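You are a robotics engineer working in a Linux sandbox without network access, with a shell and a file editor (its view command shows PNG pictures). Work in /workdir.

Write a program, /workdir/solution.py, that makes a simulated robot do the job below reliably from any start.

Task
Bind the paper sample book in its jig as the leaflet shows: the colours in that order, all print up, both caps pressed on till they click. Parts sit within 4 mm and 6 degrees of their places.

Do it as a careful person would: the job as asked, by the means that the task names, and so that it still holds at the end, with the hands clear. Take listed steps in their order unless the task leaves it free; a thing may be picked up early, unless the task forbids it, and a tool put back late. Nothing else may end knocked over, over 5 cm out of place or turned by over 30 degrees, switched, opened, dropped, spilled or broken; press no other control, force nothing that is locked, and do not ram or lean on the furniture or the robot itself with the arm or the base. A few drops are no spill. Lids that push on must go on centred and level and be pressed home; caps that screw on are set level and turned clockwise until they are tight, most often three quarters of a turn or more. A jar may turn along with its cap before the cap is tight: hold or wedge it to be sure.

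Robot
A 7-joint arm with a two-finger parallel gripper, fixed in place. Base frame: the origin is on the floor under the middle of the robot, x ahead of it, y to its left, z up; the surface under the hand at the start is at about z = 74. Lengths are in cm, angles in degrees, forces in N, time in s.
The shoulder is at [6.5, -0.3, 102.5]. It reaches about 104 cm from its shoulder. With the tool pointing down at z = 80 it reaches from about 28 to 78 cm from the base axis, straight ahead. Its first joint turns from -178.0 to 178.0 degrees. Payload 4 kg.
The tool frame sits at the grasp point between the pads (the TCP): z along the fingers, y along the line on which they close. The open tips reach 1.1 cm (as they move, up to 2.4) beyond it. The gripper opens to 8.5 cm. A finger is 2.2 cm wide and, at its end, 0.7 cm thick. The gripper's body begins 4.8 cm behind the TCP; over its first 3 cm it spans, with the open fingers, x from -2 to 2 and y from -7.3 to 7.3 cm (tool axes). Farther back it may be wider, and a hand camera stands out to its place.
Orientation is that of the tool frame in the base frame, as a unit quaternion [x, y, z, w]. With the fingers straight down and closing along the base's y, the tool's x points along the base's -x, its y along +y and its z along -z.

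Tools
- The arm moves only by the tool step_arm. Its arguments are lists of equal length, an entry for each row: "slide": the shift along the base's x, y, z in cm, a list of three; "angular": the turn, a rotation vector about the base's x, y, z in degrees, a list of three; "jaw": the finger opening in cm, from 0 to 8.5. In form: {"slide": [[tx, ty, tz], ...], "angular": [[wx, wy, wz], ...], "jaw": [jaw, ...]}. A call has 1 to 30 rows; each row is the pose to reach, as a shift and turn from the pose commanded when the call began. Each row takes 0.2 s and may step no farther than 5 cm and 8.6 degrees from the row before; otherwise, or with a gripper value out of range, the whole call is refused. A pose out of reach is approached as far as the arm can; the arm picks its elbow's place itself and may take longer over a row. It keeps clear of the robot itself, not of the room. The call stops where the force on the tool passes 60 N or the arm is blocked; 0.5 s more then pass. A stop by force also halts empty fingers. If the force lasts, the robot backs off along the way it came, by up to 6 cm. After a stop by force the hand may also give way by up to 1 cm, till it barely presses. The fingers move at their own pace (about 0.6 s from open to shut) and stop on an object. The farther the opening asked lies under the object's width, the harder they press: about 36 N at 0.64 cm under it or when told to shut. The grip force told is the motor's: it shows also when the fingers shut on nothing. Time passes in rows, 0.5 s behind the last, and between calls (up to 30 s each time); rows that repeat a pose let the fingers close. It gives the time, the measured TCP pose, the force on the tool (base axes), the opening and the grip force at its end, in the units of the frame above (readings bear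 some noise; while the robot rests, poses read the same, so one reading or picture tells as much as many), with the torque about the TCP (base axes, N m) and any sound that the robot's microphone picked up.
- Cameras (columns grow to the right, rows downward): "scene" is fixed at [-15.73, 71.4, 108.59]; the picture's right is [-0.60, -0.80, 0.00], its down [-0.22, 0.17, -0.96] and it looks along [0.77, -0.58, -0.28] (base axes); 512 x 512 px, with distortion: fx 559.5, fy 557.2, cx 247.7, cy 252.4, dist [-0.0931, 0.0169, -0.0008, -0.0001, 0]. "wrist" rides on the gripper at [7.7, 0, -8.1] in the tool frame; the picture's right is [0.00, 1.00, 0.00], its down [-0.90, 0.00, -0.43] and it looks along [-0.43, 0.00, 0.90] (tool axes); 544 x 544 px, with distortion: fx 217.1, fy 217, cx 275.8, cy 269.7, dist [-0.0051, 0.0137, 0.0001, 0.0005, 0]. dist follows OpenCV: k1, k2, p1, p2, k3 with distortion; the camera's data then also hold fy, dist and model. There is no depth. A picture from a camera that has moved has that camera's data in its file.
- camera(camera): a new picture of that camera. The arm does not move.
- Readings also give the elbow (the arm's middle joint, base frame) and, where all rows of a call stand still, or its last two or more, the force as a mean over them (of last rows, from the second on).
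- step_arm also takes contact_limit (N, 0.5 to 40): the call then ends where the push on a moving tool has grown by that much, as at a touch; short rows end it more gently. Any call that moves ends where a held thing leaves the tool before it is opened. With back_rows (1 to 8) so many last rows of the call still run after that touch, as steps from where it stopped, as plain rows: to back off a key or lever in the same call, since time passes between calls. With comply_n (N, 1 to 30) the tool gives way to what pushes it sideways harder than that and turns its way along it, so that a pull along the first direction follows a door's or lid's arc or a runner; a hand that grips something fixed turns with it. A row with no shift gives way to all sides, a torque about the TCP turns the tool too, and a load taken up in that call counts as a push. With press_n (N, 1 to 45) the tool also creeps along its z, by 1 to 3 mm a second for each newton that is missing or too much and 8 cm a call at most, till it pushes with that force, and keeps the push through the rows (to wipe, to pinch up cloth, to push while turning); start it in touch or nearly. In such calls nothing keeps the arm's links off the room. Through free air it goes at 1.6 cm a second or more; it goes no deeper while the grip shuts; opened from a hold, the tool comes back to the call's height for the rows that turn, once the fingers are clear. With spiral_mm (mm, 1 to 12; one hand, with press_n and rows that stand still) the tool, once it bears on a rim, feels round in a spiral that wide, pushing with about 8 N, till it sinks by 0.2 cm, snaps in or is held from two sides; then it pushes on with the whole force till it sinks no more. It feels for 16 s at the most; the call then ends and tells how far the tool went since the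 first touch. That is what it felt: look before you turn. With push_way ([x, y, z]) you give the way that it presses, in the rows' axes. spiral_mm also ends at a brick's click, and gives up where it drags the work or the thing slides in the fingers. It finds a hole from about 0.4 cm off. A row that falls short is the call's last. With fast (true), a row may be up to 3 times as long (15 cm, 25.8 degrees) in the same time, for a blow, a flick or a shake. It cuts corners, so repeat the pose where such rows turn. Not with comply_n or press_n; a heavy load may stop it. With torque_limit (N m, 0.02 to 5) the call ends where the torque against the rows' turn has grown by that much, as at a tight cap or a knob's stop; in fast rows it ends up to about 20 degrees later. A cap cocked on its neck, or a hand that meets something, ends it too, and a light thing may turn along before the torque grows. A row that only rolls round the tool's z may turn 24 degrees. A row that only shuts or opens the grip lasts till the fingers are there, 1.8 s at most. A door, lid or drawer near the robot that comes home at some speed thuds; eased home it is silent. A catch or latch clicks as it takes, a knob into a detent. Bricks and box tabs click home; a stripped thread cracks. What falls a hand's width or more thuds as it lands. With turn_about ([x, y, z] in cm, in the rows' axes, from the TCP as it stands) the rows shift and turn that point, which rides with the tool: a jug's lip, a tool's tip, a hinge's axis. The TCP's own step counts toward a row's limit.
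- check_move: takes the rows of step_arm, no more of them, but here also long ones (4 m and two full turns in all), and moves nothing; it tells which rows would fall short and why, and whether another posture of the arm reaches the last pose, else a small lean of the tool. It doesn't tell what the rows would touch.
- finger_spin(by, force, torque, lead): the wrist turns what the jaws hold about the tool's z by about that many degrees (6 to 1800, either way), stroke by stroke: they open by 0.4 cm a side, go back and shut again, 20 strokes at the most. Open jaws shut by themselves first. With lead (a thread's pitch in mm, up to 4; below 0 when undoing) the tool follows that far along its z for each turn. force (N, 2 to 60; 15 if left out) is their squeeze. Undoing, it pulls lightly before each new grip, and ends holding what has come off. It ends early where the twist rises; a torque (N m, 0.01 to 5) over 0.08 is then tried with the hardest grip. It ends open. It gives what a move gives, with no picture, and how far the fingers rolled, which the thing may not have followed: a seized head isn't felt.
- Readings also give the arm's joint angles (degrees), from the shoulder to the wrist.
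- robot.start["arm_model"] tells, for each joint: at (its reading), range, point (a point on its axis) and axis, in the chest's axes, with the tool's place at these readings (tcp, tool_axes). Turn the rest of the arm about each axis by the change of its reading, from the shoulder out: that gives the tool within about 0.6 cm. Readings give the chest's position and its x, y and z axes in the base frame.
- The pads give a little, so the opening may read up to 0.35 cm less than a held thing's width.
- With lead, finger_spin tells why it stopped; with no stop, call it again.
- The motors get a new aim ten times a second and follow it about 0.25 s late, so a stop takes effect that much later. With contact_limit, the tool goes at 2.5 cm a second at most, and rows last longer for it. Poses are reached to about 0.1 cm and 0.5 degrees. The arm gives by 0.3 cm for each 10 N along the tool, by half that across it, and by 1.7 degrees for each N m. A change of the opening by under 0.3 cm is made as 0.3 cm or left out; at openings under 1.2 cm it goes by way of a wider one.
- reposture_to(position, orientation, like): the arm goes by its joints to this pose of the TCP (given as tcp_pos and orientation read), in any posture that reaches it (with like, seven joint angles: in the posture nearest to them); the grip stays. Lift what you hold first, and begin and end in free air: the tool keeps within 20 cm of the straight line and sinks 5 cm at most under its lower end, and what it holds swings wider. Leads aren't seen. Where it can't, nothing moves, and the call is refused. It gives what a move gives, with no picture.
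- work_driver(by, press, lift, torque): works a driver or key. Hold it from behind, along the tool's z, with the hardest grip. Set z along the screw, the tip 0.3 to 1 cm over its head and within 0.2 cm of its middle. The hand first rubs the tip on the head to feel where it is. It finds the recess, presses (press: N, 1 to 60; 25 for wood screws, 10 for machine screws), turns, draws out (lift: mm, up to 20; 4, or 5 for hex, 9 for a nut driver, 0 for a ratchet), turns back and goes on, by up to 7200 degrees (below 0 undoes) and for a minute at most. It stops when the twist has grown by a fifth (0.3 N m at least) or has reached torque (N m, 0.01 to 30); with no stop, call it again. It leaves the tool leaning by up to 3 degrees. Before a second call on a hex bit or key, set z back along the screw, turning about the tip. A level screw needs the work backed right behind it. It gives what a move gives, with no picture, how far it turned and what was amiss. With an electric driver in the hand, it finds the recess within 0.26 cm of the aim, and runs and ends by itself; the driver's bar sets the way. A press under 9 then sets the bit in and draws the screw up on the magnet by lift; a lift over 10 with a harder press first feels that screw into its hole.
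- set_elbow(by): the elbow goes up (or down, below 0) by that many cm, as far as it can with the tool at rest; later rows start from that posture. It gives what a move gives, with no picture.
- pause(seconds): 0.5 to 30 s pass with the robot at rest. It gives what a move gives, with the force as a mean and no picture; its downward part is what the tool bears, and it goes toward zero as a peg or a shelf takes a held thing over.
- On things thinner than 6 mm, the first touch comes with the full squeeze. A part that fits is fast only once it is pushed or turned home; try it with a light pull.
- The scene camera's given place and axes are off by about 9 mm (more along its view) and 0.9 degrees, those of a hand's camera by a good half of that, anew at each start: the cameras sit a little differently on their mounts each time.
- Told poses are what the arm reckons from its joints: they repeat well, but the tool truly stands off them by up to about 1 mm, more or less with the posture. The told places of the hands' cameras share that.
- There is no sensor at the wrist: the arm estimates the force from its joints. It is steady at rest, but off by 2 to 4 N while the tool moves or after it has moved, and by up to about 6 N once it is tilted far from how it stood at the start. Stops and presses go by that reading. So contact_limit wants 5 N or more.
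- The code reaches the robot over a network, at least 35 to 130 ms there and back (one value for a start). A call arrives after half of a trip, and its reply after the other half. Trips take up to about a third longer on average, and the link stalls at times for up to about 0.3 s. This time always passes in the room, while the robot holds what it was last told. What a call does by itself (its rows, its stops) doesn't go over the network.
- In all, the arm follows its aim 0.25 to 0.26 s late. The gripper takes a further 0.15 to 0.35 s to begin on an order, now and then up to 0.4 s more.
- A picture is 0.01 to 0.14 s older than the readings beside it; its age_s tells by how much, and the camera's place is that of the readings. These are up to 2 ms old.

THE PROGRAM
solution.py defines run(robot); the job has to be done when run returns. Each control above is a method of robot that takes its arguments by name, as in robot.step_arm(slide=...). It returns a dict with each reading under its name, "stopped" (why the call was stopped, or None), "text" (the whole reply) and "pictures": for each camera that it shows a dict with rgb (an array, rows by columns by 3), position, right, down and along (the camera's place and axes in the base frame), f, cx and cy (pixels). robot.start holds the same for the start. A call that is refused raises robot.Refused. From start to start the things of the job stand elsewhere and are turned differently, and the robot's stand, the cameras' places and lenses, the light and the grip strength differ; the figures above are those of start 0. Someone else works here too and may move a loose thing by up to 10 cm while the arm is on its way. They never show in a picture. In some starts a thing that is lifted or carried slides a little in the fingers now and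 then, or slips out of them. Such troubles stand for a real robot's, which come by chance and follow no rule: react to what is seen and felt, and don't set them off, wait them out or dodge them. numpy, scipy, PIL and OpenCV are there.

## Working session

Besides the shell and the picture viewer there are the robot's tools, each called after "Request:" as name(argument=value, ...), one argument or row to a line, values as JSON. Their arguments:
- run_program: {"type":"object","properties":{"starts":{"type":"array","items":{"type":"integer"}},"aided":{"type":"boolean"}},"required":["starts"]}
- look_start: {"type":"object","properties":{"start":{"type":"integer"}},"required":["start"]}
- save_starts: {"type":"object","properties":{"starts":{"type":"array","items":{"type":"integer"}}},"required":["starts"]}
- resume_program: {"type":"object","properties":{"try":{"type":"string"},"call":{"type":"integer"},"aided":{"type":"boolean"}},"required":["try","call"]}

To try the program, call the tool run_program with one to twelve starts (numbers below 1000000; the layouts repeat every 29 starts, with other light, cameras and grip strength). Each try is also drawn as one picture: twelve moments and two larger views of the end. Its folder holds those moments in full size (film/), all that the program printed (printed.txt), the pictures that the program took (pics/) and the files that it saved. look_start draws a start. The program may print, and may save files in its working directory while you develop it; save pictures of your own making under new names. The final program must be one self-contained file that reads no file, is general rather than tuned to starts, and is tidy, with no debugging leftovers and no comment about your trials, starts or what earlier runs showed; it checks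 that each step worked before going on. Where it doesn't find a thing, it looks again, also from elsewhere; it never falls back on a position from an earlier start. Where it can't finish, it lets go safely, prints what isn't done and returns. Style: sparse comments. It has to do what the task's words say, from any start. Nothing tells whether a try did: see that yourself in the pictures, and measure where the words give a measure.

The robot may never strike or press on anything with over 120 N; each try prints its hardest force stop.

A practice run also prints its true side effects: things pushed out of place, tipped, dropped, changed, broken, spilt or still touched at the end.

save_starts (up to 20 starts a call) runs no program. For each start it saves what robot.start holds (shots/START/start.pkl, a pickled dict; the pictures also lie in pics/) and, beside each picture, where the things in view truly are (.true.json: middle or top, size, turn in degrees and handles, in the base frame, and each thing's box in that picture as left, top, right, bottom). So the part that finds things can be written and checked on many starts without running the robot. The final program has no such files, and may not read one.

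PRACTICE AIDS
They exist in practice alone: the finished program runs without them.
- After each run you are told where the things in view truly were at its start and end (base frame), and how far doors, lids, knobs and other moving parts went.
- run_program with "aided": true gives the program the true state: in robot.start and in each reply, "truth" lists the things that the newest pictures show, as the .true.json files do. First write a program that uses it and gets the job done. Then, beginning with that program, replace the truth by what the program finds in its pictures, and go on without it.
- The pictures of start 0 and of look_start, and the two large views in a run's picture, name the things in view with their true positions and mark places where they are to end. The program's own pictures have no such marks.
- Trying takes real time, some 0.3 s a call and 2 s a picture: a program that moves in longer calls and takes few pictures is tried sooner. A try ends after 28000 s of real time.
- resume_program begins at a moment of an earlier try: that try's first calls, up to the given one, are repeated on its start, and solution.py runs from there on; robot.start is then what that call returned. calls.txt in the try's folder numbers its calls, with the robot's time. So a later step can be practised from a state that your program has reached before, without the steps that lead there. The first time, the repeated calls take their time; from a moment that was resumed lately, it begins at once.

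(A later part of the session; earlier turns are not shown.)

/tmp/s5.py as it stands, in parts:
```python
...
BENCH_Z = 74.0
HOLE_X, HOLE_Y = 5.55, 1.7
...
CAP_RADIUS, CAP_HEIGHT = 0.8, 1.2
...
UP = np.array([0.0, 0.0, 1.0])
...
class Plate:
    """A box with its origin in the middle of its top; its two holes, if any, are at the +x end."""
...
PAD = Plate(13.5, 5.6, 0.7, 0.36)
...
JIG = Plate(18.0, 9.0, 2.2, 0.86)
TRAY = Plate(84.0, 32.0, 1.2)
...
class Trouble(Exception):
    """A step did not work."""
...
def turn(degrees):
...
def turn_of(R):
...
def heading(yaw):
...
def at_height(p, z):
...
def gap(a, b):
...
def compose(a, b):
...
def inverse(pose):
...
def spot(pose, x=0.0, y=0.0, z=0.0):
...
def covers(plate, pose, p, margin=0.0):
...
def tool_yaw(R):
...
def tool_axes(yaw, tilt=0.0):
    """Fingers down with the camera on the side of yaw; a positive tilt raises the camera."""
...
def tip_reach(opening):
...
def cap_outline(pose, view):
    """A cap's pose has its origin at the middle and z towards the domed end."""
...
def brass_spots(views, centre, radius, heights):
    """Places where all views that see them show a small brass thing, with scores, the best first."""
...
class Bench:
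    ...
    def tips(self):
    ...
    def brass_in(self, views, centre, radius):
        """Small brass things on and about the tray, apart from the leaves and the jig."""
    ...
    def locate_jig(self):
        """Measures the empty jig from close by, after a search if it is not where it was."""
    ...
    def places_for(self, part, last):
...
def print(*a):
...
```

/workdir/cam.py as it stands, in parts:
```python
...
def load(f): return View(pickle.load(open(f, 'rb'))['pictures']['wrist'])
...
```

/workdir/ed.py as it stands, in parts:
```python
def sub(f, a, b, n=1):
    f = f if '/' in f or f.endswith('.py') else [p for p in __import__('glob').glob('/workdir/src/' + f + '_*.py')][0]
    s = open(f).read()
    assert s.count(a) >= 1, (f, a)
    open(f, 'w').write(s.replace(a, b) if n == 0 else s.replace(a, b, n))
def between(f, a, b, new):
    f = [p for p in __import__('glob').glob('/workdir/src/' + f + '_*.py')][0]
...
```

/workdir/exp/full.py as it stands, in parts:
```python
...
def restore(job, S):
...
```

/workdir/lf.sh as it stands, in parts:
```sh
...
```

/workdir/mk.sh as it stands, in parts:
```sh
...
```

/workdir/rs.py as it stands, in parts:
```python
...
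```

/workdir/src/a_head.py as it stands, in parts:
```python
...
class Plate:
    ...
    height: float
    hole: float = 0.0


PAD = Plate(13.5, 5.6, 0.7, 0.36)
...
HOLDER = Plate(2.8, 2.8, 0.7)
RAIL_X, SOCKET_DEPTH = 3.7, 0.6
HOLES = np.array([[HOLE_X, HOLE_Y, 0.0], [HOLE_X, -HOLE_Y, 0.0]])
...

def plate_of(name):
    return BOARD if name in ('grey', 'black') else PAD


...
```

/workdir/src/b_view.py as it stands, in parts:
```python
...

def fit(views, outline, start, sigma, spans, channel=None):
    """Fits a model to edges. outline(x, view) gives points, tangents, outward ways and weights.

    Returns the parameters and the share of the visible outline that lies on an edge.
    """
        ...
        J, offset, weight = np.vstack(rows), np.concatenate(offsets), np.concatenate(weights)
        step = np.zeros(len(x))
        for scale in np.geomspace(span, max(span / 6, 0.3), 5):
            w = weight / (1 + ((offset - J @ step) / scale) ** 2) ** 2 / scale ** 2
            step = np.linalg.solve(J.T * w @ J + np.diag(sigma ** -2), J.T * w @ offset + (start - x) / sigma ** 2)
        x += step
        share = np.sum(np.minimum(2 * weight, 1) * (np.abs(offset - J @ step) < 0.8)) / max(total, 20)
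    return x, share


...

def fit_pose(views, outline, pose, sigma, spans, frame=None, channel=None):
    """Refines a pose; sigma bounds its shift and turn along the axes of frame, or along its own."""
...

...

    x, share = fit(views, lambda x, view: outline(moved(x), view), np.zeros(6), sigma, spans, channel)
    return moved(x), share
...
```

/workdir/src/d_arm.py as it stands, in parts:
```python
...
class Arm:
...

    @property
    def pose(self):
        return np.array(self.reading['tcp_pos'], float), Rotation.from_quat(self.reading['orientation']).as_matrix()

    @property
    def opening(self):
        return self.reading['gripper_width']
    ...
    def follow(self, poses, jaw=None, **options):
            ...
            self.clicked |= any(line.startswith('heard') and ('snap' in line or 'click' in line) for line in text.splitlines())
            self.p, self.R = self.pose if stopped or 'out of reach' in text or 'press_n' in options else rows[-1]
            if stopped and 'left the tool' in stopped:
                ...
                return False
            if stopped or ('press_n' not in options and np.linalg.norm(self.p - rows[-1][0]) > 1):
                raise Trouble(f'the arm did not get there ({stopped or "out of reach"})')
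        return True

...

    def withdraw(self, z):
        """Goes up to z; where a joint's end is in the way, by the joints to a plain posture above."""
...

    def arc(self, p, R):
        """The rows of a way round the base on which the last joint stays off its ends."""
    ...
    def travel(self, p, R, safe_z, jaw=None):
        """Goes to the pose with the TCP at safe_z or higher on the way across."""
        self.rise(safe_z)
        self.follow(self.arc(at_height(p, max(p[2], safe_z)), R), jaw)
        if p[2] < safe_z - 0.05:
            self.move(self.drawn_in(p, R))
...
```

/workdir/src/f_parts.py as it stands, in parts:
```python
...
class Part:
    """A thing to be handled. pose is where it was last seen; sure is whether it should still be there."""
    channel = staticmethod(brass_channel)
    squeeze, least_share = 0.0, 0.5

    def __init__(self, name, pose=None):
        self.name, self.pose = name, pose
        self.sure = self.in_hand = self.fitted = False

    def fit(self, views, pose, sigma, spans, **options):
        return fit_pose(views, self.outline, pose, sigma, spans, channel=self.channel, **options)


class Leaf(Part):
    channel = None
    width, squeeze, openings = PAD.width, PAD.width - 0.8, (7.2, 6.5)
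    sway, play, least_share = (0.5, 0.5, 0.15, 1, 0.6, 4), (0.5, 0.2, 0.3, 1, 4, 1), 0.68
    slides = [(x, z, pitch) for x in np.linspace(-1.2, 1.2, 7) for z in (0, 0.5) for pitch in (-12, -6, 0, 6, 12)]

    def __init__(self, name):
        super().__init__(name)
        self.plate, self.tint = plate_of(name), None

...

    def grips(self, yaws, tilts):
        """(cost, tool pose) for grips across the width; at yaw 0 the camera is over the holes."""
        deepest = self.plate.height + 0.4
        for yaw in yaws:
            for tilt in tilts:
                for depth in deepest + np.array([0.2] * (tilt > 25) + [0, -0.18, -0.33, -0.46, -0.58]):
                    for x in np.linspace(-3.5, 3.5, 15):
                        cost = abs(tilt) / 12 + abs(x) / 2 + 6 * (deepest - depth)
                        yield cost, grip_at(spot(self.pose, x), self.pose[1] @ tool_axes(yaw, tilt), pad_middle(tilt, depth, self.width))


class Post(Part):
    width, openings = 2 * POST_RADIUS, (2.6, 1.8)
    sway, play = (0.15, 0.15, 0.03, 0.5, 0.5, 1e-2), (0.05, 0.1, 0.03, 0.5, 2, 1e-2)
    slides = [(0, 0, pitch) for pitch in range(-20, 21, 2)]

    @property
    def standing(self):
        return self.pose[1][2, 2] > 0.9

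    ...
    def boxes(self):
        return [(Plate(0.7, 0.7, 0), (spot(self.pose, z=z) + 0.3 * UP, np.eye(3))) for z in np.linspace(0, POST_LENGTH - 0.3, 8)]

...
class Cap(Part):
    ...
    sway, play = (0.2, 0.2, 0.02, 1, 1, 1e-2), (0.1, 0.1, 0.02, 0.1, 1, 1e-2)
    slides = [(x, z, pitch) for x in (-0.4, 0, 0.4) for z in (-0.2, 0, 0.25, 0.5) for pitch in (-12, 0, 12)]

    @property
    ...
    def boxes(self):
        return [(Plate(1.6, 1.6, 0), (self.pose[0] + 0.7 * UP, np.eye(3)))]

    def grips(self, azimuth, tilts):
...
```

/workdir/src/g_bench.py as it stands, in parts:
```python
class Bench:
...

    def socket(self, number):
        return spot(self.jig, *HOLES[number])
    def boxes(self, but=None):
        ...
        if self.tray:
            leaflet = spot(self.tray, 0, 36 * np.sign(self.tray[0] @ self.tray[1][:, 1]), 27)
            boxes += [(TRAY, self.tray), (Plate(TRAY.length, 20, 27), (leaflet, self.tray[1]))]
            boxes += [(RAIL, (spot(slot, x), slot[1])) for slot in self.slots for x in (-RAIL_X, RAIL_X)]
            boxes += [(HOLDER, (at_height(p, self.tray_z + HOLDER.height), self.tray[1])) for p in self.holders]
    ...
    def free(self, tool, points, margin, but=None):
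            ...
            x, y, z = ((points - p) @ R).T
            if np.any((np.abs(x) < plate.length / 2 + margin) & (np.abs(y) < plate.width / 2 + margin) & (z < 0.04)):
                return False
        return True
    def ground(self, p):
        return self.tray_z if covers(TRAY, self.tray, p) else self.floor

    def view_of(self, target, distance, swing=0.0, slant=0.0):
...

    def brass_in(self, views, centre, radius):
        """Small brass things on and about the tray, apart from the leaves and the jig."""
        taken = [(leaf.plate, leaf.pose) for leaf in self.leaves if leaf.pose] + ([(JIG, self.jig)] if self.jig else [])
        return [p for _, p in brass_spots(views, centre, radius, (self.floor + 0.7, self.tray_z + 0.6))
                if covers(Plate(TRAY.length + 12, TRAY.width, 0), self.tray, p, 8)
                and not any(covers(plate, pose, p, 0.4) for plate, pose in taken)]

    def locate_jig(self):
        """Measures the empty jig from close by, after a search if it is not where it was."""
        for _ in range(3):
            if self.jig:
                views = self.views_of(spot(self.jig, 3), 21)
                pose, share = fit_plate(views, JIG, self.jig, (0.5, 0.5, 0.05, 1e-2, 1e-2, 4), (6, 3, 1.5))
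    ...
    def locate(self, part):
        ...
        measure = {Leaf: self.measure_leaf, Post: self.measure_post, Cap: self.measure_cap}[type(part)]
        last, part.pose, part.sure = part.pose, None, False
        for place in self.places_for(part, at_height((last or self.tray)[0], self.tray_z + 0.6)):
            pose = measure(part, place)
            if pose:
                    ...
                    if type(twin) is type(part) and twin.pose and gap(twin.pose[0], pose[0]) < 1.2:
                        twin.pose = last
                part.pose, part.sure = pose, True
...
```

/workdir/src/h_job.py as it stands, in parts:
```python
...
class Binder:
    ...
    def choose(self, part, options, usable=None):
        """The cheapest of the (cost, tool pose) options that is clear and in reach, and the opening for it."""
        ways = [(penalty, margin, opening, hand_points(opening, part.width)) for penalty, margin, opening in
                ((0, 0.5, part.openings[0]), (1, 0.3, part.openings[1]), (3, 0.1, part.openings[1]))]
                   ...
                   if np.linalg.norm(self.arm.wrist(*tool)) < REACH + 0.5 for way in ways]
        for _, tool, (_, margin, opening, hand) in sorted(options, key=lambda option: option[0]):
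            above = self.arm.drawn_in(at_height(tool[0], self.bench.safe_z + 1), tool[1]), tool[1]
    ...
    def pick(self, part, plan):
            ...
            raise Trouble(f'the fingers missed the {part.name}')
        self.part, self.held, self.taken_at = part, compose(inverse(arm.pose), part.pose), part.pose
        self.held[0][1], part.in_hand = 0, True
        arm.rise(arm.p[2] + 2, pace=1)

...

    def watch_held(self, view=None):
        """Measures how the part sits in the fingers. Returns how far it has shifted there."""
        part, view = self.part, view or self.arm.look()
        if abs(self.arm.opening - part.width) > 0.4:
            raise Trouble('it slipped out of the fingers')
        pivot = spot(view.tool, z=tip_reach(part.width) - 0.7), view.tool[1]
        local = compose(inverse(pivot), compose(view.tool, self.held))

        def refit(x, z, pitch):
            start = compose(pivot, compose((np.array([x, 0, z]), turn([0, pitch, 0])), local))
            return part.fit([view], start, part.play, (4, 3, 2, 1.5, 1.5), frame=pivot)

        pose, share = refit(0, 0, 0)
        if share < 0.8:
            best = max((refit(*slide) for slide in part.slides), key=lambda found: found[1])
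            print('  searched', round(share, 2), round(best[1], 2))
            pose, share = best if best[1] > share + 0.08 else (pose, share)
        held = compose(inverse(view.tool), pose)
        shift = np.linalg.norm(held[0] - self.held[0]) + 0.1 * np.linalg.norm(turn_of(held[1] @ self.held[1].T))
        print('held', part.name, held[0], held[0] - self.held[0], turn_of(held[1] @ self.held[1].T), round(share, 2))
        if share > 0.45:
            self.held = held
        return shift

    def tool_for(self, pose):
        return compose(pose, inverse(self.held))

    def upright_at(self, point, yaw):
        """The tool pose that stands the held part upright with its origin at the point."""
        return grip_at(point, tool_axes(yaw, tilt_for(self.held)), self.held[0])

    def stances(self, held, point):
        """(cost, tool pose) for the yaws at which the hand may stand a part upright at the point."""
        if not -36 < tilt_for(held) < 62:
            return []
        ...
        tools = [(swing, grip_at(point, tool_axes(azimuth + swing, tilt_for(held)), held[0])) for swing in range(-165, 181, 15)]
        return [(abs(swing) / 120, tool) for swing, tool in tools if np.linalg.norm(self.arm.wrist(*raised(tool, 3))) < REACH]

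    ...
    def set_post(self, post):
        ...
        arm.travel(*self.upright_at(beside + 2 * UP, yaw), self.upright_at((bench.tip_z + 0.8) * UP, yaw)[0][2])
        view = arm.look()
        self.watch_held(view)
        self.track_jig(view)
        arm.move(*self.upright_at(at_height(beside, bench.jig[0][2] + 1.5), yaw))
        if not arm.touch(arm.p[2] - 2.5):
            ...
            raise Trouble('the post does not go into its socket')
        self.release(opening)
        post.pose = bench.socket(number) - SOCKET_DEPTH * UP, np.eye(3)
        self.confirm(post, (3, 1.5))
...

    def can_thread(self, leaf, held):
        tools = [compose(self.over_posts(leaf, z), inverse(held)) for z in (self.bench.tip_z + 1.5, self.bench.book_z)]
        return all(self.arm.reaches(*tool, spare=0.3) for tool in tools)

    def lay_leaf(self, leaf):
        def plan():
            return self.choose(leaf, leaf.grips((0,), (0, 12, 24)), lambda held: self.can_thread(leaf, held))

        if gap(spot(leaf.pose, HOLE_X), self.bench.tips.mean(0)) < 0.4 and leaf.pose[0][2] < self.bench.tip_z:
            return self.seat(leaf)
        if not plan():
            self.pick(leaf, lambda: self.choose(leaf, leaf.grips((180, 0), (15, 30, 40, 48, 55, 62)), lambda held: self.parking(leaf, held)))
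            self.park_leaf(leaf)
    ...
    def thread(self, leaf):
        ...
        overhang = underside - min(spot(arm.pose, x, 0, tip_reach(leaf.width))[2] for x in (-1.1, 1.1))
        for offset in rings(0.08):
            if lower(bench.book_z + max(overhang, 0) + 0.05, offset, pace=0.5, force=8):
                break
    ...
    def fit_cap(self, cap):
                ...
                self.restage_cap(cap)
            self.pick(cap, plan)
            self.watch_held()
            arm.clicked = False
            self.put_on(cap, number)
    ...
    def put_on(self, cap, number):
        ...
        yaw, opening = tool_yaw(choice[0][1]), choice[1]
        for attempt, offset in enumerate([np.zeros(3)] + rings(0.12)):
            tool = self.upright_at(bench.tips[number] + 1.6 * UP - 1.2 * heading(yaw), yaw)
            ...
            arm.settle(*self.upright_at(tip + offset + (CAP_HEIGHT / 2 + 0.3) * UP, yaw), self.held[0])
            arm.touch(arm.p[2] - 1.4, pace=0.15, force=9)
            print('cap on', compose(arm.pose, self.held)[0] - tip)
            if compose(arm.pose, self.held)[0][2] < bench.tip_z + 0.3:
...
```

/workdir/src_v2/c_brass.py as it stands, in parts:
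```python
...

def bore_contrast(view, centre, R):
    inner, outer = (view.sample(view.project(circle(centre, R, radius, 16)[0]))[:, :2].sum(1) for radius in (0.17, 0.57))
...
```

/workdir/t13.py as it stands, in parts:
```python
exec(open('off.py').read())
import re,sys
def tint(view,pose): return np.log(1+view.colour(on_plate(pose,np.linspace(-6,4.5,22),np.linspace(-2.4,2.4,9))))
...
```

```bash
cd /workdir && cat > /tmp/e5.py <<'E'
import sys; sys.path.insert(0,'/workdir')
from ed import *
sub('b','''def fit(views, outline, start, sigma, spans, channel=None):
    """Fits a model to edges. outline(x, view) gives points, tangents, outward ways and weights.

    Returns''','''def fit(views, outline, start, sigma, spans, channel=None, bloom=1e-3):
    """Fits a model to edges. outline(x, view) gives points, tangents, outward ways and weights.

    bloom is by how many pixels the whole outline may look too wide or too narrow.
    Returns''')
sub('b',"""        step = np.zeros(len(x))
""","""        J, prior, step = np.c_[J, np.ones(len(J))], np.r_[sigma, bloom] ** -2.0, np.zeros(len(x) + 1)
""")
sub('b',"""J.T * w @ J + np.diag(sigma ** -2), J.T * w @ offset + (start - x) / sigma ** 2)
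        x += step
""","""J.T * w @ J + np.diag(prior), J.T * w @ offset + np.r_[start - x, 0] * prior)
        x += step[:-1]
""")
sub('b',"frame=None, channel=None):","frame=None, **options):")
sub('b',"np.zeros(6), sigma, spans, channel)","np.zeros(6), sigma, spans, **options)")
E
python3 /tmp/e5.py; cat > t16.py <<'E'
exec(open('t15.py').read().split("if __name__")[0])
rng=np.random.default_rng(0); cases=[]
for run in sorted(os.path.basename(d) for a in ('015','016','017','018') for d in glob.glob(f'runs/{a}*')):
    S=pickle.load(open(f'runs/{run}/state.pkl','rb')); k=0
    for kind,n,name,arr,tool,t,share in helds(run):
        if 'cap' not in name or t is None or 3<t['tilt']<177 or np.linalg.norm(t['centre']-tool[0])>12: continue
        k+=1
        if k>14: break
        cases.append((run,n,kind,snap(f'runs/{run}/snap_{n:03d}.pkl',S['lens']),np.array(t['centre'],float),t['tilt']>90,rng.normal(0,0.08,3)*[1,1,0]))
print(len(cases))
for label,ch,bloom in (('now',brass_channel,1e-3),('bloom.3',brass_channel,0.3),('bloom.1',brass_channel,0.1),('brass',lambda v,s:v.brass,1e-3),('brass+bloom',lambda v,s:v.brass,0.3)):
    for which in ('confirm','held'):
        E=[];Sh=[];ids=[]
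        for run,n,kind,v,c,down,noise in cases:
            if kind!=which: continue
            pose,sh=fit_pose([v],cap_outline,(c+noise,turn([180*down,0,0])),Cap.sway,(4,3,2,1.5,1.5),channel=ch,bloom=bloom)
            E.append((pose[0]-c)@turn([0,0,tool_yaw(v.tool[1])])); Sh.append(sh); ids.append(f'{run[4:]}:{n}')
        E=np.array(E)[:,:2]; w=np.argsort(-np.abs(E[:,0]))[:3]
        print(f'{label:12}{which:8}',len(E),'mean',E.mean(0),'sd',np.round(E.std(0),3)*10,'share',np.percentile(Sh,[0,5,25,50]),[(ids[i],round(float(E[i,0]),2)) for i in w])
E
python3 t16.py
```

```text
130
now         confirm  85 mean [ 0.01 -0.04] sd [0.65 0.65] share [0.41 0.7  0.78 0.85] [('start1:143', 0.17), ('start6:125', -0.16), ('start6:124', -0.14)]
now         held     45 mean [ 0.01 -0.04] sd [0.63 0.69] share [0.55 0.75 0.87 0.95] [('start8:18', 0.18), ('start6:126', -0.15), ('start16:115', -0.15)]
bloom.3     confirm  85 mean [ 0.01 -0.04] sd [0.65 0.64] share [0.41 0.7  0.8  0.88] [('start1:143', 0.17), ('start6:125', -0.16), ('start6:124', -0.14)]
bloom.3     held     45 mean [ 0.01 -0.04] sd [0.63 0.69] share [0.67 0.73 0.9  0.95] [('start8:18', 0.18), ('start6:126', -0.15), ('start16:115', -0.15)]
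bloom.1     confirm  85 mean [ 0.   -0.04] sd [0.65 0.65] share [0.38 0.7  0.78 0.85] [('start1:143', 0.17), ('start6:125', -0.17), ('start6:124', -0.14)]
bloom.1     held     45 mean [ 0.01 -0.04] sd [0.63 0.69] share [0.4  0.72 0.85 0.95] [('start8:18', 0.18), ('start6:126', -0.15), ('start16:115', -0.15)]
brass       confirm  85 mean [-0.01 -0.03] sd [0.6  0.89] share [0.05 0.47 0.68 0.82] [('start16:121', -0.22), ('start6:125', -0.12), ('start8:17', 0.11)]
brass       held     45 mean [ 0.02 -0.03] sd [0.72 0.74] share [0.46 0.51 0.67 0.81] [('start8:18', 0.19), ('start5:130', 0.16), ('start16:116', -0.15)]
brass+bloom confirm  85 mean [-0.02 -0.03] sd [0.62 0.84] share [0.05 0.51 0.75 0.93] [('start16:121', -0.19), ('start6:125', -0.17), ('start16:122', -0.15)]
brass+bloom held     45 mean [ 0.02 -0.03] sd [0.73 0.7 ] share [0.5  0.66 0.77 0.92] [('start8:18', 0.19), ('start5:130', 0.16), ('start6:127', -0.15)]
```

```bash
cd /workdir && cat > t17.py <<'E'
exec(open('t16.py').read().split("for label")[0])
R=[]
for run,n,kind,v,c,down,noise in cases:
    pose,sh=fit_pose([v],cap_outline,(c+noise,turn([180*down,0,0])),Cap.sway,(4,3,2,1.5,1.5),channel=brass_channel,bloom=0.3)
    R.append((sh,run,n,v,pose,c))
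R.sort(key=lambda r:r[0]); ims=[]
for sh,run,n,v,pose,c in R[:5]+[r for r in R if r[1]=='018_start6' and r[2] in (133,137)]:
    print(run,n,round(sh,2),pose[0]-c)
    uv=v.project(c); h=22;k=5
    im=cv2.resize(cv2.getRectSubPix(v.rgb[...,::-1].astype(np.uint8),(2*h+1,2*h+1),tuple(map(float,uv))),None,fx=k,fy=k,interpolation=cv2.INTER_CUBIC)
    P=v.project(cap_outline(pose,v)[0])
    for p,ok in zip(P,v.clear(P)): cv2.circle(im,tuple(np.round((p-uv+h+0.5)*k-0.5).astype(int)),1,(0,0,255) if ok else (255,0,0),-1)
    ims.append(im)
cv2.imwrite('v/a.png',np.hstack(ims))
E
python3 t17.py
```

```text
130
015_start0 123 0.41 [ 0.12 -0.07  0.  ]
018_start1 134 0.67 [ 0.11 -0.12 -0.  ]
018_start16 125 0.68 [ 0.07 -0.06 -0.  ]
015_start5 136 0.7 [ 0.03 -0.01 -0.  ]
018_start1 140 0.7 [ 0.02 -0.14  0.  ]
018_start6 133 0.82 [ 0.01 -0.   -0.  ]
018_start6 137 1.0 [-0.02  0.01 -0.  ]
```

View /workdir/v/a.png

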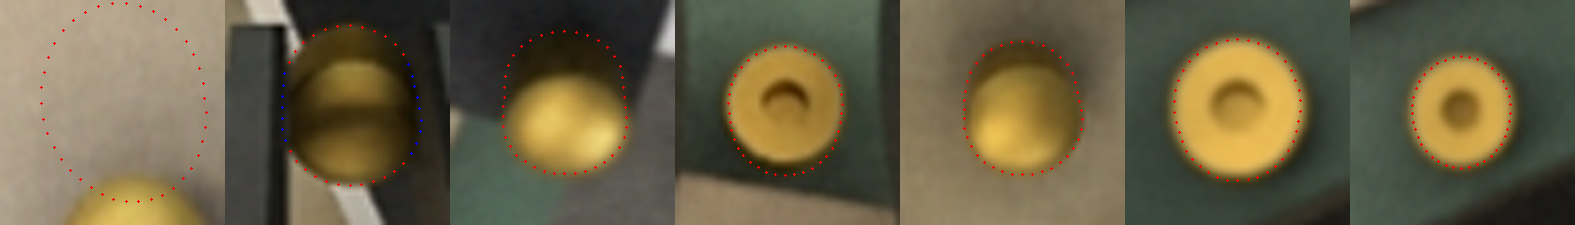

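```bash
cd /workdir && python3 - <<'E'
import pickle,glob,numpy as np
np.set_printoptions(precision=0,suppress=True,linewidth=200)
print(pickle.load(open('shots/6/start.pkl','rb'))['arm_model']['range'])
for run in sorted(glob.glob('runs/01[5-8]*')):
    Q=np.array([pickle.load(open(f,'rb'))['last']['joint angles'] for f in sorted(glob.glob(run+'/snap_*.pkl'))])
    odd=[i+1 for i,q in enumerate(Q) if abs(q[4])>100 or q[5]<0]
    print(run,'q3',Q[:,2].min(),Q[:,2].max(),'q5',Q[:,4].min(),Q[:,4].max(),'q6',Q[:,5].min(),Q[:,5].max(),'odd',odd[:14])
    if run.endswith('018_start6'): print(Q[[92,93,94,95,130,131,132,133,135,136,137,138,139]])
E
```

```text
[[-175.0, 175.0], [-126.0, 126.0], [-175.0, 175.0], [2.0, 145.0], [-175.0, 175.0], [-117.0, 117.0], [-175.0, 175.0]]
runs/015_start0 q3 -50.4 80.2 q5 -45.9 29.5 q6 4.2 91.0 odd []
runs/015_start5 q3 -62.8 59.7 q5 -23.9 40.6 q6 -11.0 113.3 odd [11, 106, 107]
runs/015_start8 q3 -75.9 51.8 q5 -51.8 57.4 q6 -19.2 103.5 odd [104, 105, 109, 110, 114, 115]
runs/016_start5 q3 -69.8 11.9 q5 1.8 71.7 q6 17.4 93.0 odd []
runs/017_start8 q3 -69.4 19.2 q5 10.2 51.9 q6 -8.6 89.5 odd [4]
runs/018_start1 q3 -91.5 6.3 q5 -5.4 70.8 q6 9.1 102.5 odd []
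runs/018_start11 q3 -67.9 84.0 q5 -25.2 37.7 q6 -21.9 93.0 odd [99, 100, 101]
runs/018_start12 q3 -75.8 54.1 q5 -28.5 69.3 q6 9.9 100.4 odd []
runs/018_start14 q3 -65.0 59.9 q5 -31.3 44.0 q6 -15.6 101.3 odd [11]
runs/018_start16 q3 -65.5 83.2 q5 -49.9 40.4 q6 -29.3 99.2 odd [102, 103]
runs/018_start2 q3 -100.6 47.5 q5 -23.7 83.8 q6 -6.2 108.0 odd [145]
runs/018_start6 q3 -86.5 64.1 q5 -148.9 59.5 q6 -102.0 95.4 odd [132, 133, 137, 138, 139, 140, 141, 142, 143]
[[  33.   83.   25.   24.   40.   64.  -93.]
 [  32.   89.   25.   17.   39.   66.  -94.]
 [  32.   88.   26.   20.   40.   64.  -95.]
 [  80.   79.   22.   42.   32.   91. -124.]
 [ -48.   76.  -48.   53.   10.   61.   88.]
 [ -55.   67.  -53.   98.   -3.   -5.   66.]
 [ -55.   73.  -53.   97.    0.   -8.   68.]
 [  32.   74.   64.   57.  -36.   66.  -68.]
 [ -31.   67.    1.   55.  -43.   68.  114.]
 [ -36.   53.  -17.   99. -108.   28.  153.]
 [  10.   63.    0.   56. -149.  -63.   77.]
 [ -27.   52.  -34.   83. -139.  -42.  150.]
 [  32.   69.  -61.   71.  -94.  -99.   44.]]
runs/018_start9 q3 -67.8 57.4 q5 -25.9 50.2 q6 9.6 101.4 odd []
```

```bash
cd /workdir && cat > /tmp/e6.py <<'E'
import sys; sys.path.insert(0,'/workdir')
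from ed import *
sub('a','''    hole: float = 0.0
''','''    hole: float = 0.0
    round: bool = False
''')
sub('a','''def plate_of(''','''class OutOfReach(Trouble):
    """The arm fell short of a pose."""


def plate_of(''')
sub('a',"RAIL_X, SOCKET","LEAFLET_ZONE = Plate(84.0, 20.0, 27.0)\nRAIL_X, SOCKET")
# arm
sub('d',"""            if stopped or ('press_n' not in options and np.linalg.norm(self.p - rows[-1][0]) > 1):
                raise Trouble(f'the arm did not get there ({stopped or "out of reach"})')
""","""            if stopped:
                raise Trouble(f'the arm was stopped ({stopped})')
            if np.linalg.norm(self.p - rows[-1][0]) > 1 or np.linalg.norm(turn_of(self.R @ rows[-1][1].T)) > 4:
                raise OutOfReach('the arm does not reach there')
""")
sub('d',"if stopped or 'out of reach' in text or 'press_n' in options else","if stopped or 'out of reach' in text else")
between('d','    def withdraw(','    def arc(','''    def unwind(self):
        """Goes by the joints to a plain posture high over the bench, out of any that is twisted."""
        with suppress(OutOfReach):
            self.rise(self.p[2] + 7)
        azimuth = float(np.clip(self.azimuth(self.p), -30, 75))
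        p = at_height(self.kinematics.shoulder + 48 * heading(azimuth), BENCH_Z + 34)
        try:
            self.reading = self.robot.reposture_to(position=p.tolist(), like=[azimuth, 20, 0, 80, 0, 80, 0],
                                                   orientation=Rotation.from_matrix(tool_axes(azimuth)).as_quat().tolist())
        except self.robot.Refused as refusal:
            raise Trouble(f'the arm cannot unwind ({refusal})') from refusal
        self.p, self.R = self.pose

    def withdraw(self, z):
        try:
            self.rise(z)
        except OutOfReach:
            self.unwind()

''')
sub('d',"""        self.rise(safe_z)
        self.follow(self.arc(at_height(p, max(p[2], safe_z)), R), jaw)
""","""        self.withdraw(safe_z)
        if abs(self.reading['joint angles'][4]) > 110:
            self.unwind()
        over = at_height(p, max(p[2], safe_z))
        try:
            self.follow(self.arc(over, R), jaw)
        except OutOfReach:
            self.unwind()
            self.follow(self.arc(over, R), jaw)
""")
# brass
sub('c','''def bore_contrast(''','''def stands_out(view, p):
    """Whether there is a small brass thing at p."""
    inner, outer = (np.median(view.sample(view.project(circle(p, view.R, radius)[0]), view.brass)) for radius in (0.45, 1.5))
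    return inner > outer + 20


def bore_contrast(''')
# parts
sub('f',"    squeeze, least_share = 0.0, 0.5\n","    squeeze, least_share, bloom = 0.0, 0.5, 0.3\n")
sub('f','''"""A thing to be handled. pose is where it was last seen; sure is whether it should still be there."""''','''"""A thing to be handled. pose is where it was last seen; sure is whether it should still be there.

    sway and play bound a fit on the bench and in the fingers; slides are the (ahead, down, pitch) tried after a shift there.
    """''')
sub('f',"""    def __init__(self, name, pose=None):
        self.name, self.pose = name, pose
""","""    def __init__(self, name):
        self.name, self.pose, self.hint = name, None, None
""")
sub('f',"channel=self.channel, **options)","channel=self.channel, bloom=self.bloom, **options)")
sub('f',"    channel = None\n","    channel, bloom = None, 1e-3\n")
sub('f',"[(x, z, pitch) for x in np.linspace(-1.2, 1.2, 7) for z in (0, 0.5) for pitch in (-12, -6, 0, 6, 12)]","[(x, z, pitch) for x in (-0.6, 0, 0.6) for z in (0, 0.4, 0.8, 1.2) for pitch in (-12, -6, 0, 6, 12)]")
sub('f',"[(0, 0, pitch) for pitch in range(-20, 21, 2)]","[(0, z, pitch) for z in (0, 0.7) for pitch in range(-16, 17, 2)]")
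sub('f',"    slides = [(x, z, pitch) for x in (-0.4, 0, 0.4) for z in (-0.2, 0, 0.25, 0.5) for pitch in (-12, 0, 12)]\n","    slides = []\n")
between('f','    def grips(self, yaws, tilts):','class Post','''    def grips(self, yaws, tilts):
        """(cost, tool pose) for grips across the width; at yaw 0 the camera is over the holes."""
        deepest = self.plate.height + 0.4
        for yaw in yaws:
            for tilt in tilts:
                for depth in deepest + np.array([0.2] * (tilt > 25) + [0, -0.18, -0.33, -0.46, -0.58]):
                    for x in np.linspace(-3.5, 3.5, 15):
                        cost = abs(tilt) / 12 + abs(x) / 2 + 6 * (deepest - depth) + abs(yaw - 180 * round(yaw / 180)) / 2.5
                        yield cost, grip_at(spot(self.pose, x), self.pose[1] @ tool_axes(yaw, tilt), pad_middle(tilt, depth, self.width))

    def gripped(self, held):
        """The closing fingers square the leaf between them."""
        pivot = np.array([0, 0, tip_reach(self.width) - 0.7])
        side = held[1][:, 1] * np.sign(held[1][1, 1])
        square = turn(np.degrees(np.cross(side, [0, 1, 0])))
        return super().gripped((pivot + square @ (held[0] - pivot), square @ held[1]))


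''')
sub('f',"""

class Leaf(Part):""","""
    def gripped(self, held):
        return held[0] * [1, 0, 1], held[1]


class Leaf(Part):""")
sub('f',"""        return [(Plate(1.6, 1.6, 0), (self.pose[0] + 0.7 * UP, np.eye(3)))]
""","""        size = 2 * (CAP_RADIUS if abs(self.pose[1][2, 2]) > 0.9 else 1.0)
        return [(Plate(size, size, 0, round=True), (self.pose[0] + 0.7 * UP, np.eye(3)))]

    def fit(self, views, pose, sigma, spans, **options):
        pose, share = super().fit(views, pose, sigma, spans, **options)
        return pose, share * any(stands_out(view, pose[0]) for view in views)
""")
sub('f',"[(Plate(0.7, 0.7, 0), (spot","[(Plate(0.7, 0.7, 0, round=self.standing), (spot")
# bench
sub('g',"""            if np.any((np.abs(x) < plate.length / 2 + margin) & (np.abs(y) < plate.width / 2 + margin) & (z < 0.04)):
""","""            across = np.hypot(x, y) if plate.round else np.abs(y)
            if np.any((np.abs(x) < plate.length / 2 + margin) & (across < plate.width / 2 + margin) & (z < 0.04)):
""")
sub('g',"""            leaflet = spot(self.tray, 0, 36 * np.sign(self.tray[0] @ self.tray[1][:, 1]), 27)
            boxes += [(TRAY, self.tray), (Plate(TRAY.length, 20, 27), (leaflet, self.tray[1]))]
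""","""            boxes += [(TRAY, self.tray), (LEAFLET_ZONE, self.leaflet)]
""")
sub('g',"""    def socket(self""","""    @property
    def leaflet(self):
        \"\"\"The strip behind the tray in which the leaflet stands.\"\"\"
        return spot(self.tray, 0, 36 * np.sign(self.tray[0] @ self.tray[1][:, 1]), LEAFLET_ZONE.height), self.tray[1]

    def socket(self""")
between('g','    def brass_in(','    def locate_jig(','''    def brass_in(self, views, centre, radius):
        """Small brass things on and about the tray, apart from the leaves, the jig and the leaflet."""
        taken = [(leaf.plate, leaf.pose) for leaf in self.leaves if leaf.pose and not leaf.fitted] + [(LEAFLET_ZONE, self.leaflet)]
        taken += [(JIG, self.jig)] if self.jig and radius > 20 else []
        heights = [self.floor + 0.7, self.tray_z + 0.6]
        if self.jig and radius < 20 and gap(centre, self.jig[0]) < 12:
            heights += [self.jig[0][2] + 0.3, self.book_z + 0.6]
        return [p for _, p in brass_spots(views, centre, radius, heights)
                if (gap(p, centre) < 14 or covers(Plate(TRAY.length + 12, TRAY.width, 0), self.tray, p, 8))
                and not any(covers(plate, pose, p, 0.4) for plate, pose in taken)]

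''')
sub('g',"""        return self.tray_z if covers(TRAY, self.tray, p) else self.floor
""","""        if self.jig and covers(JIG, self.jig, p):
            return self.book_z if covers(PAD, self.jig, p) else self.jig[0][2]
        return self.tray_z if covers(TRAY, self.tray, p) else self.floor
""")
sub('g',"""        last, part.pose, part.sure = part.pose, None, False
        for place in self.places_for(part, at_height((last or self.tray)[0], self.tray_z + 0.6)):
""","""        part.hint, part.pose, part.sure = part.pose or part.hint or self.tray, None, False
        for place in self.places_for(part, at_height(part.hint[0], self.tray_z + 0.6)):
""")
sub('g',"twin.pose = last","twin.pose, twin.hint = None, part.hint")
# job
between('h','        ways = [(penalty','        for _, tool, (_, margin','''        ways = [(0, 0.5, part.openings[0]), (1, 0.3, part.openings[1]), (3, 0.1, part.openings[1])]
        ways += [(9, -0.15, part.openings[1])] * part.in_hand
        ways = [(*way, hand_points(way[2], part.width)) for way in ways]
        options = [(cost, tool, np.linalg.norm(self.arm.wrist(*tool)) - REACH) for cost, tool in options]
        options = [(cost + 2 * max(stretch + 1.3, 0) + way[0], tool, way) for cost, tool, stretch in options if stretch < 0.5 for way in ways]
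''')
sub('h',"""        self.part, self.held, self.taken_at = part, compose(inverse(arm.pose), part.pose), part.pose
        self.held[0][1], part.in_hand = 0, True
""","""        self.part, self.taken_at, part.in_hand = part, part.pose, True
        self.held = part.gripped(compose(inverse(arm.pose), part.pose))
""")
between('h','    def watch_held(','    def tool_for(','''    def watch_held(self, view=None):
        """Measures how the part sits in the fingers."""
        part, view = self.part, view or self.arm.look()
        if abs(self.arm.opening - part.width) > 0.4:
            raise Trouble('it slipped out of the fingers')
        pivot = spot(view.tool, z=tip_reach(part.width) - 0.7), turn([0, 0, tool_yaw(view.tool[1])])
        local = compose(inverse(pivot), compose(view.tool, self.held))

        def refit(ahead, down, pitch):
            start = compose(pivot, compose((np.array([ahead, 0, -down]), turn([0, pitch, 0])), local))
            return part.fit([view], start, part.play, (4, 3, 2, 1.5, 1.5), frame=pivot)

        pose, share = refit(0, 0, 0)
        if share < 0.8 and part.slides:
            best = max((refit(*slide) for slide in part.slides), key=lambda found: found[1])
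            print('  searched', round(share, 2), round(best[1], 2))
            pose, share = best if best[1] > share + 0.08 else (pose, share)
        held = compose(inverse(view.tool), pose)
        print('held', part.name, held[0], held[0] - self.held[0], turn_of(held[1] @ self.held[1].T), round(share, 2))
        if share > 0.45:
            self.held = held

    def feel_height(self, point, yaw, rest):
        """Sets the upright part down on the point, where its origin is then rest higher, to learn how deep it sits in the fingers."""
        arm = self.arm
        arm.move(*self.upright_at(point + (rest + 1.4) * UP, yaw))
        if not arm.touch(arm.p[2] - 2.4):
            raise Trouble(f'the {self.part.name} meets nothing beneath it')
        print('felt', compose(arm.pose, self.held)[0] - point - rest * UP)
        self.held = self.held[0] + (point[2] + rest - compose(arm.pose, self.held)[0][2]) * arm.pose[1][2], self.held[1]
        arm.rise(arm.p[2] + 0.3)

''')
sub('h',"""        return [(abs(swing) / 120, tool) for swing, tool in tools if np.linalg.norm(self.arm.wrist(*raised(tool, 3))) < REACH]""",
"""        most = REACH + (0.3 if self.part else -0.5)
        return [(abs(swing) / 120, tool) for swing, tool in tools if np.linalg.norm(self.arm.wrist(*raised(tool, 3))) < most]""")
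sub('h',"        if not -36 < tilt_for(held) < 62:","        if not -40 < tilt_for(held) < 66:")
between('h',"        arm.move(*self.upright_at(at_height(beside, bench.jig[0][2] + 1.5), yaw))","        view = arm.look()\n        self.watch_held(view)\n        self.track_jig(view)\n        for offset in rings(0.09","        self.feel_height(beside, yaw, 0)\n")
sub('h',"""    def can_thread(self, leaf, held):""","""    def can_thread(self, leaf, held, spare):""")
sub('h',"spare=0.3) for tool","spare=spare) for tool")
sub('h',"""            return self.choose(leaf, leaf.grips((0,), (0, 12, 24)), lambda held: self.can_thread(leaf, held))
""","""            return (self.choose(leaf, leaf.grips((0,), (0, 12, 24)), lambda held: self.can_thread(leaf, held, 1.5))
                    or self.choose(leaf, leaf.grips((0,), (0, 12, 24, 36)), lambda held: self.can_thread(leaf, held, 0.3)))

        def fetching_plan():
            for yaws in ((180, 0), (174, 186, -6, 6), (168, 192, -12, 12)):
                choice = self.choose(leaf, leaf.grips(yaws, (15, 30, 40, 48, 55, 62)), lambda held: self.parking(leaf, leaf.gripped(held)))
                if choice and (self.arm.reaches(*choice[0], spare=1) or yaws[0] == 168):
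                    return choice
            return None
""")
sub('h',"""self.pick(leaf, lambda: self.choose(leaf, leaf.grips((180, 0), (15, 30, 40, 48, 55, 62)), lambda held: self.parking(leaf, held)))""","self.pick(leaf, fetching_plan)")
between('h','''        def fetching_plan():''','''
        if gap(spot(leaf.pose, HOLE_X)''','''        def fetching_plan():
            grips = leaf.grips([way + skew for way in (180, 0) for skew in (0, 6, -6, 12, -12)], (15, 30, 40, 48, 55, 62))
            return self.choose(leaf, grips, lambda held: self.parking(leaf, leaf.gripped(held)))
''')
sub('h',"""        for offset in rings(0.08):
            if lower(bench.book_z + max(overhang, 0) + 0.05, offset, pace""","""        astray = at_height(bench.jig[0] - self.over_posts(leaf, 0)[0], 0)
        for offset in [astray * min(1, 0.08 / np.linalg.norm(astray))] + rings(0.08):
            if lower(bench.book_z + max(overhang, 0) + 0.05, offset, pace""")
sub('h',"""            self.pick(cap, plan)
            self.watch_held()
""","""            self.pick(cap, plan)
""")
between('h','        for attempt, offset in enumerate([np.zeros(3)] + rings(0.12)):','        self.release(opening)\n        cap.pose = tip','''        tip = bench.tips[number]
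        arm.travel(*self.upright_at(tip + 2.2 * UP - 1.2 * heading(yaw), yaw), bench.safe_z + 1.5)
        (seen, _), share = fit_pose([arm.look()], stub_outline, (tip - 0.2 * UP, np.eye(3)),
                                    (0.15, 0.15, 1e-3, 1e-2, 1e-2, 1e-2), (4, 2, 1.5), channel=brass_channel)
        print('stub', seen - tip, share)
        tip = at_height(seen, tip[2]) if share > 0.5 else tip
        aside = max((tip + 0.6 * heading(yaw + side) for side in (-90, 90)), key=lambda p: gap(p, bench.tips[1 - number]))
        self.feel_height(aside, yaw, CAP_HEIGHT / 2)
        self.watch_held()
        for offset in [np.zeros(3)] + rings(0.12, 0.24):
            tool = self.upright_at(tip + offset + (CAP_HEIGHT / 2 + 0.3) * UP, yaw)
            arm.rise(tool[0][2])
            arm.settle(*tool, self.held[0])
            met = arm.touch(arm.p[2] - 1.8, pace=0.15, force=9)
            print('cap on', compose(arm.pose, self.held)[0] - tip, met)
            if compose(arm.pose, self.held)[0][2] < bench.tip_z + 0.3:
                break
        else:
            raise Trouble('the cap does not go over the post')
''')
sub('h',"met = arm.touch(arm.p[2] - 1.8, pace=0.15, force=9)\n            print('cap on', compose(arm.pose, self.held)[0] - tip, met)","arm.touch(arm.p[2] - 1.4, pace=0.15, force=9)\n            print('cap on', compose(arm.pose, self.held)[0] - tip)")
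sub('f',"sway, play = (0.15, 0.15, 0.03, 0.5, 0.5, 1e-2), (0.05, 0.1, 0.03, 0.5, 2, 1e-2)","sway, play = (0.15, 0.15, 0.03, 0.5, 0.5, 1e-2), (0.05, 0.1, 0.03, 0.5, 2, 1e-2)")
sub('/workdir/t13.py','import re,sys','import re,sys')
E
python3 /tmp/e6.py && ./mk.sh exp/full.py && sed -n '/def set_post/,/def track_jig/p' src/h_job.py && cat > t18.py <<'E'
exec(open('mock.py').read().split("if __name__")[0]); exec(open('exp/full.py').read().split('RESUME = None')[0])
import sys
def job_at(run,name):
    job=Binder(Mock(int(run.split('start')[1])%29)); S=pickle.load(open(f'runs/{run}/state.pkl','rb'))['states'][name][1]; restore(job,S)
    return job,[p for p in job.bench.parts if p.name==name][0]
if __name__=='__main__':
  for run in ('018_start6','018_start1','018_start2','018_start9'):
    job,leaf=job_at(run,'pink')
    def pick(part,plan):
        t=time.time(); c=plan(); print(run,c and (c[0][0],round(tool_yaw(c[0][1])),round(np.degrees(np.arcsin(c[0][1][2,0]))),round(np.linalg.norm(job.arm.wrist(*c[0])),1),c[1]),round(time.time()-t,1)); raise Trouble
    job.pick=pick; t=time.time()
    try: job.lay_leaf(leaf)
    except Trouble: print(round(time.time()-t,1))
E
python3 t18.py
```

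```text
    def set_post(self, post):
        arm, bench, number = self.arm, self.bench, self.bench.posts.index(post)
        if post.standing and np.linalg.norm(post.pose[0] + SOCKET_DEPTH * UP - bench.socket(number)) < 0.3:
            post.fitted = True
            return
        self.pick(post, lambda: self.choose(post, post.grips(arm.azimuth(post.pose[0])),
                                            lambda held: self.post_stance(post, held, number)))
        choice = self.post_stance(post, self.held, number)
        if not choice:
            raise Trouble('there is no way to stand the post in its socket')
        yaw, opening = tool_yaw(choice[0][1]), choice[1]
        beside = min((spot(bench.jig, HOLE_X + x, HOLES[number, 1] + y) for x, y in ((-2, 0), (2, 0))), key=lambda p: p @ heading(yaw))
        arm.travel(*self.upright_at(beside + 2 * UP, yaw), self.upright_at((bench.tip_z + 0.8) * UP, yaw)[0][2])
        view = arm.look()
        self.watch_held(view)
        self.track_jig(view)
        self.feel_height(beside, yaw, 0)
        view = arm.look()
        self.watch_held(view)
        self.track_jig(view)
        for offset in rings(0.09, 0.18):
            tool = self.upright_at(bench.socket(number) + offset + 0.25 * UP, yaw)
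            arm.rise(tool[0][2])
            arm.settle(*tool, self.held[0])
            arm.touch(tool[0][2] - SOCKET_DEPTH - 0.7, pace=0.15)
            print('insert', offset, arm.pose[0][2] - tool[0][2] + 0.25)
            if arm.pose[0][2] < tool[0][2] - SOCKET_DEPTH - 0.05:
                break
        else:
            raise Trouble('the post does not go into its socket')
        self.release(opening)
        post.pose = bench.socket(number) - SOCKET_DEPTH * UP, np.eye(3)
        self.confirm(post, (3, 1.5))
        post.fitted = True

    def track_jig(self, view):
018_start6 (array([90.59, 13.35, 77.24]), -39, 62, np.float64(71.1), 7.2) 0.2
0.2Traceback (most recent call last):
  File "/workdir/t18.py", line 12, in <module>
    try: job.lay_leaf(leaf)
         ~~~~~~~~~~~~^^^^^^
  File "/workdir/src/h_job.py", line 229, in lay_leaf
    if gap(spot(leaf.pose, HOLE_X), self.bench.tips.mean(0)) < 0.4 and leaf.pose[0][2] < self.bench.tip_z:
           ~~~~^^^^^^^^^^^^^^^^^^^
  File "/workdir/src/a_head.py", line 106, in spot
    return pose[0] + pose[1] @ [x, y, z]
           ~~~~^^^
TypeError: 'NoneType' object is not subscriptable
```

```bash
cd /workdir && python3 - <<'E'
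from ed import *
sub('h',"(bench.tip_z + 0.8) * UP","(bench.tip_z + 2) * UP")
E
cat > exp/x1.py <<'E'
def EXPERIMENT(job):
    job.arm.p, job.arm.R = job.arm.pose
    print(job.arm.reading['joint angles'])
    job.bind()
    print(job.arm.reading['joint angles'])
E
python3 rs.py 018_start6 'second cap' exp/x1.py
```

```text
resume at call 599
```

Request:
resume_program(
  try="018_start6",
  call=641,
  aided=true,
)

```text
start 6: the program ran to its end; ended at 1037 s after 107 calls; force stops 0; side effects: none; picture: runs/019_start6/film.png
truly, at the start (base frame, cm): binding jig middle [59.8, 30.1, 76.3], turned 11.0 degrees; grey punched board middle [41.1, 36.1, 76.0], turned -45.0 degrees; purple sample pad middle [85.3, 5.4, 76.2], turned -45.0 degrees; blue sample pad middle [43.2, 60.9, 76.2], turned -45.0 degrees; green sample pad middle [80.7, 23.4, 76.2], turned -45.0 degrees; yellow sample pad middle [29.8, 47.4, 76.2], turned -45.0 degrees; orange sample pad middle [74.0, 16.7, 76.2], turned -45.0 degrees; red sample pad middle [47.8, 42.9, 76.2], turned -45.0 degrees; pink sample pad middle [92.0, 12.1, 76.2], turned -45.0 degrees; white sample pad middle [36.5, 54.2, 76.2], turned -45.0 degrees; black title board middle [54.5, 49.6, 76.0], turned -45.0 degrees; brass binding post middle [65.8, 10.7, 79.0], turned -45.0 degrees; brass binding post middle [70.1, 6.4, 79.0], turned -45.0 degrees; brass post cap middle [84.7, -10.9, 74.8], turned 43.0 degrees; brass post cap middle [74.7, -9.9, 74.6], turned -45.0 degrees; sample book board middle [60.9, 29.8, 74.9], turned -45.0 degrees
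truly, at the end (base frame, cm): binding jig middle [59.8, 30.1, 76.3], turned 11.0 degrees; grey punched board middle [59.8, 30.2, 77.5], turned 12.0 degrees; purple sample pad middle [59.8, 30.1, 78.0], turned 11.0 degrees; blue sample pad middle [59.8, 30.2, 78.7], turned 11.0 degrees; green sample pad middle [59.9, 30.1, 79.4], turned 11.0 degrees; yellow sample pad middle [59.9, 30.1, 80.1], turned 11.0 degrees; orange sample pad middle [59.9, 30.1, 80.8], turned 11.0 degrees; red sample pad middle [59.9, 30.2, 81.5], turned 11.0 degrees; pink sample pad middle [59.9, 30.1, 82.2], turned 11.0 degrees; white sample pad middle [59.9, 30.2, 82.9], turned 11.0 degrees; black title board middle [59.9, 30.1, 83.4], turned 11.0 degrees; brass post cap middle [54.7, 27.4, 84.3], turned 68.0 degrees; brass post cap middle [54.1, 30.7, 84.3], turned -64.0 degrees; sample book board middle [60.9, 29.8, 74.9], turned -45.0 degrees; sample book leaflet middle [80.2, 54.2, 87.3], turned -41.0 degrees
truly, parts that move: brown mailer right inner wall turns from 90 (shut) to 0 (open) degrees: -0 at the start, -0 to -0 on the way, -0 at the end
finished
```

```bash
cd /workdir && head -5 runs/019_start6/log.txt | cut -c1-150; ./lf.sh 019_start6 'begin second' 60 | tail -14; ./mk.sh exp/full.py
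```

```text
[-28.5, 47.0, -38.2, 78.3, -143.2, -51.3, 154.8]
=== begin second cap 0
[1] step  863.0 [68.01, -9.03, 88.64] yaw -8.1 tilt 14.9 F [1.1, 0.3, -1.6] M [-0.19, 0.14, 0.06] w 0.0 31.4  
[2] step  864.4 [67.99, -8.96, 95.71] yaw -8.1 tilt 14.9 F [2.1, 0.0, 0.2] M [-0.14, 0.4, 0.01] w 0.0 31.3  
[3] repo  874.6 [53.52, -6.91, 108.02] yaw -8.3 tilt 0.0 F [1.6, 0.2, 1.1] M [-0.15, 0.36, 0.01] w 0.0 31.8  
[91] {cl: 6} 1015.0 [53.47, 30.89, 87.12] yaw 62.5 tilt 0.2 F [1.6, -0.2, 1.3] w 1.59 39.1 STOP 9 
felt [0.07 0.07 0.03]
s18 held second cap [-0.    0.02  2.1 ] [-0.02  0.02 -0.  ] [-0.   -0.14 -0.  ] 0.87
[98] {cl: 9} 1022.9 [54.02, 30.6, 86.51] yaw 62.7 tilt -0.3 F [1.3, -0.2, 0.7] w 1.59 39.2 STOP 11 
cap on [ 0.08  0.03 -0.01]
s19 confirm second cap [54.01 30.57 84.42] [0.07 0.01 0.  ] [ 0.38  0.7  -0.  ] 0.9
[104] {cl: 10} 1031.3 [54.08, 30.62, 87.33] yaw 30.0 tilt 0.2 F [1.5, -1.1, 7.0] w 0.0 28.9  
cap top 0.4592220373934879 False
[105] {cl: 20} 1034.4 [54.26, 30.79, 87.27] yaw 30.0 tilt 1.1 F [-0.1, -1.7, 2.9] w 0.0 30.0 STOP 13 ['heard: snap']
pressed 20 True [54.26 30.79 87.27]
=== done second cap
[20.9, 40.8, -23.6, 65.3, 15.8, 75.7, -12.9]
finished
lens [ 0.09 -0.43  0.88  0.24  0.81  0.03  0.06 -0.03  0.23] floor 74.0207779626065
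```

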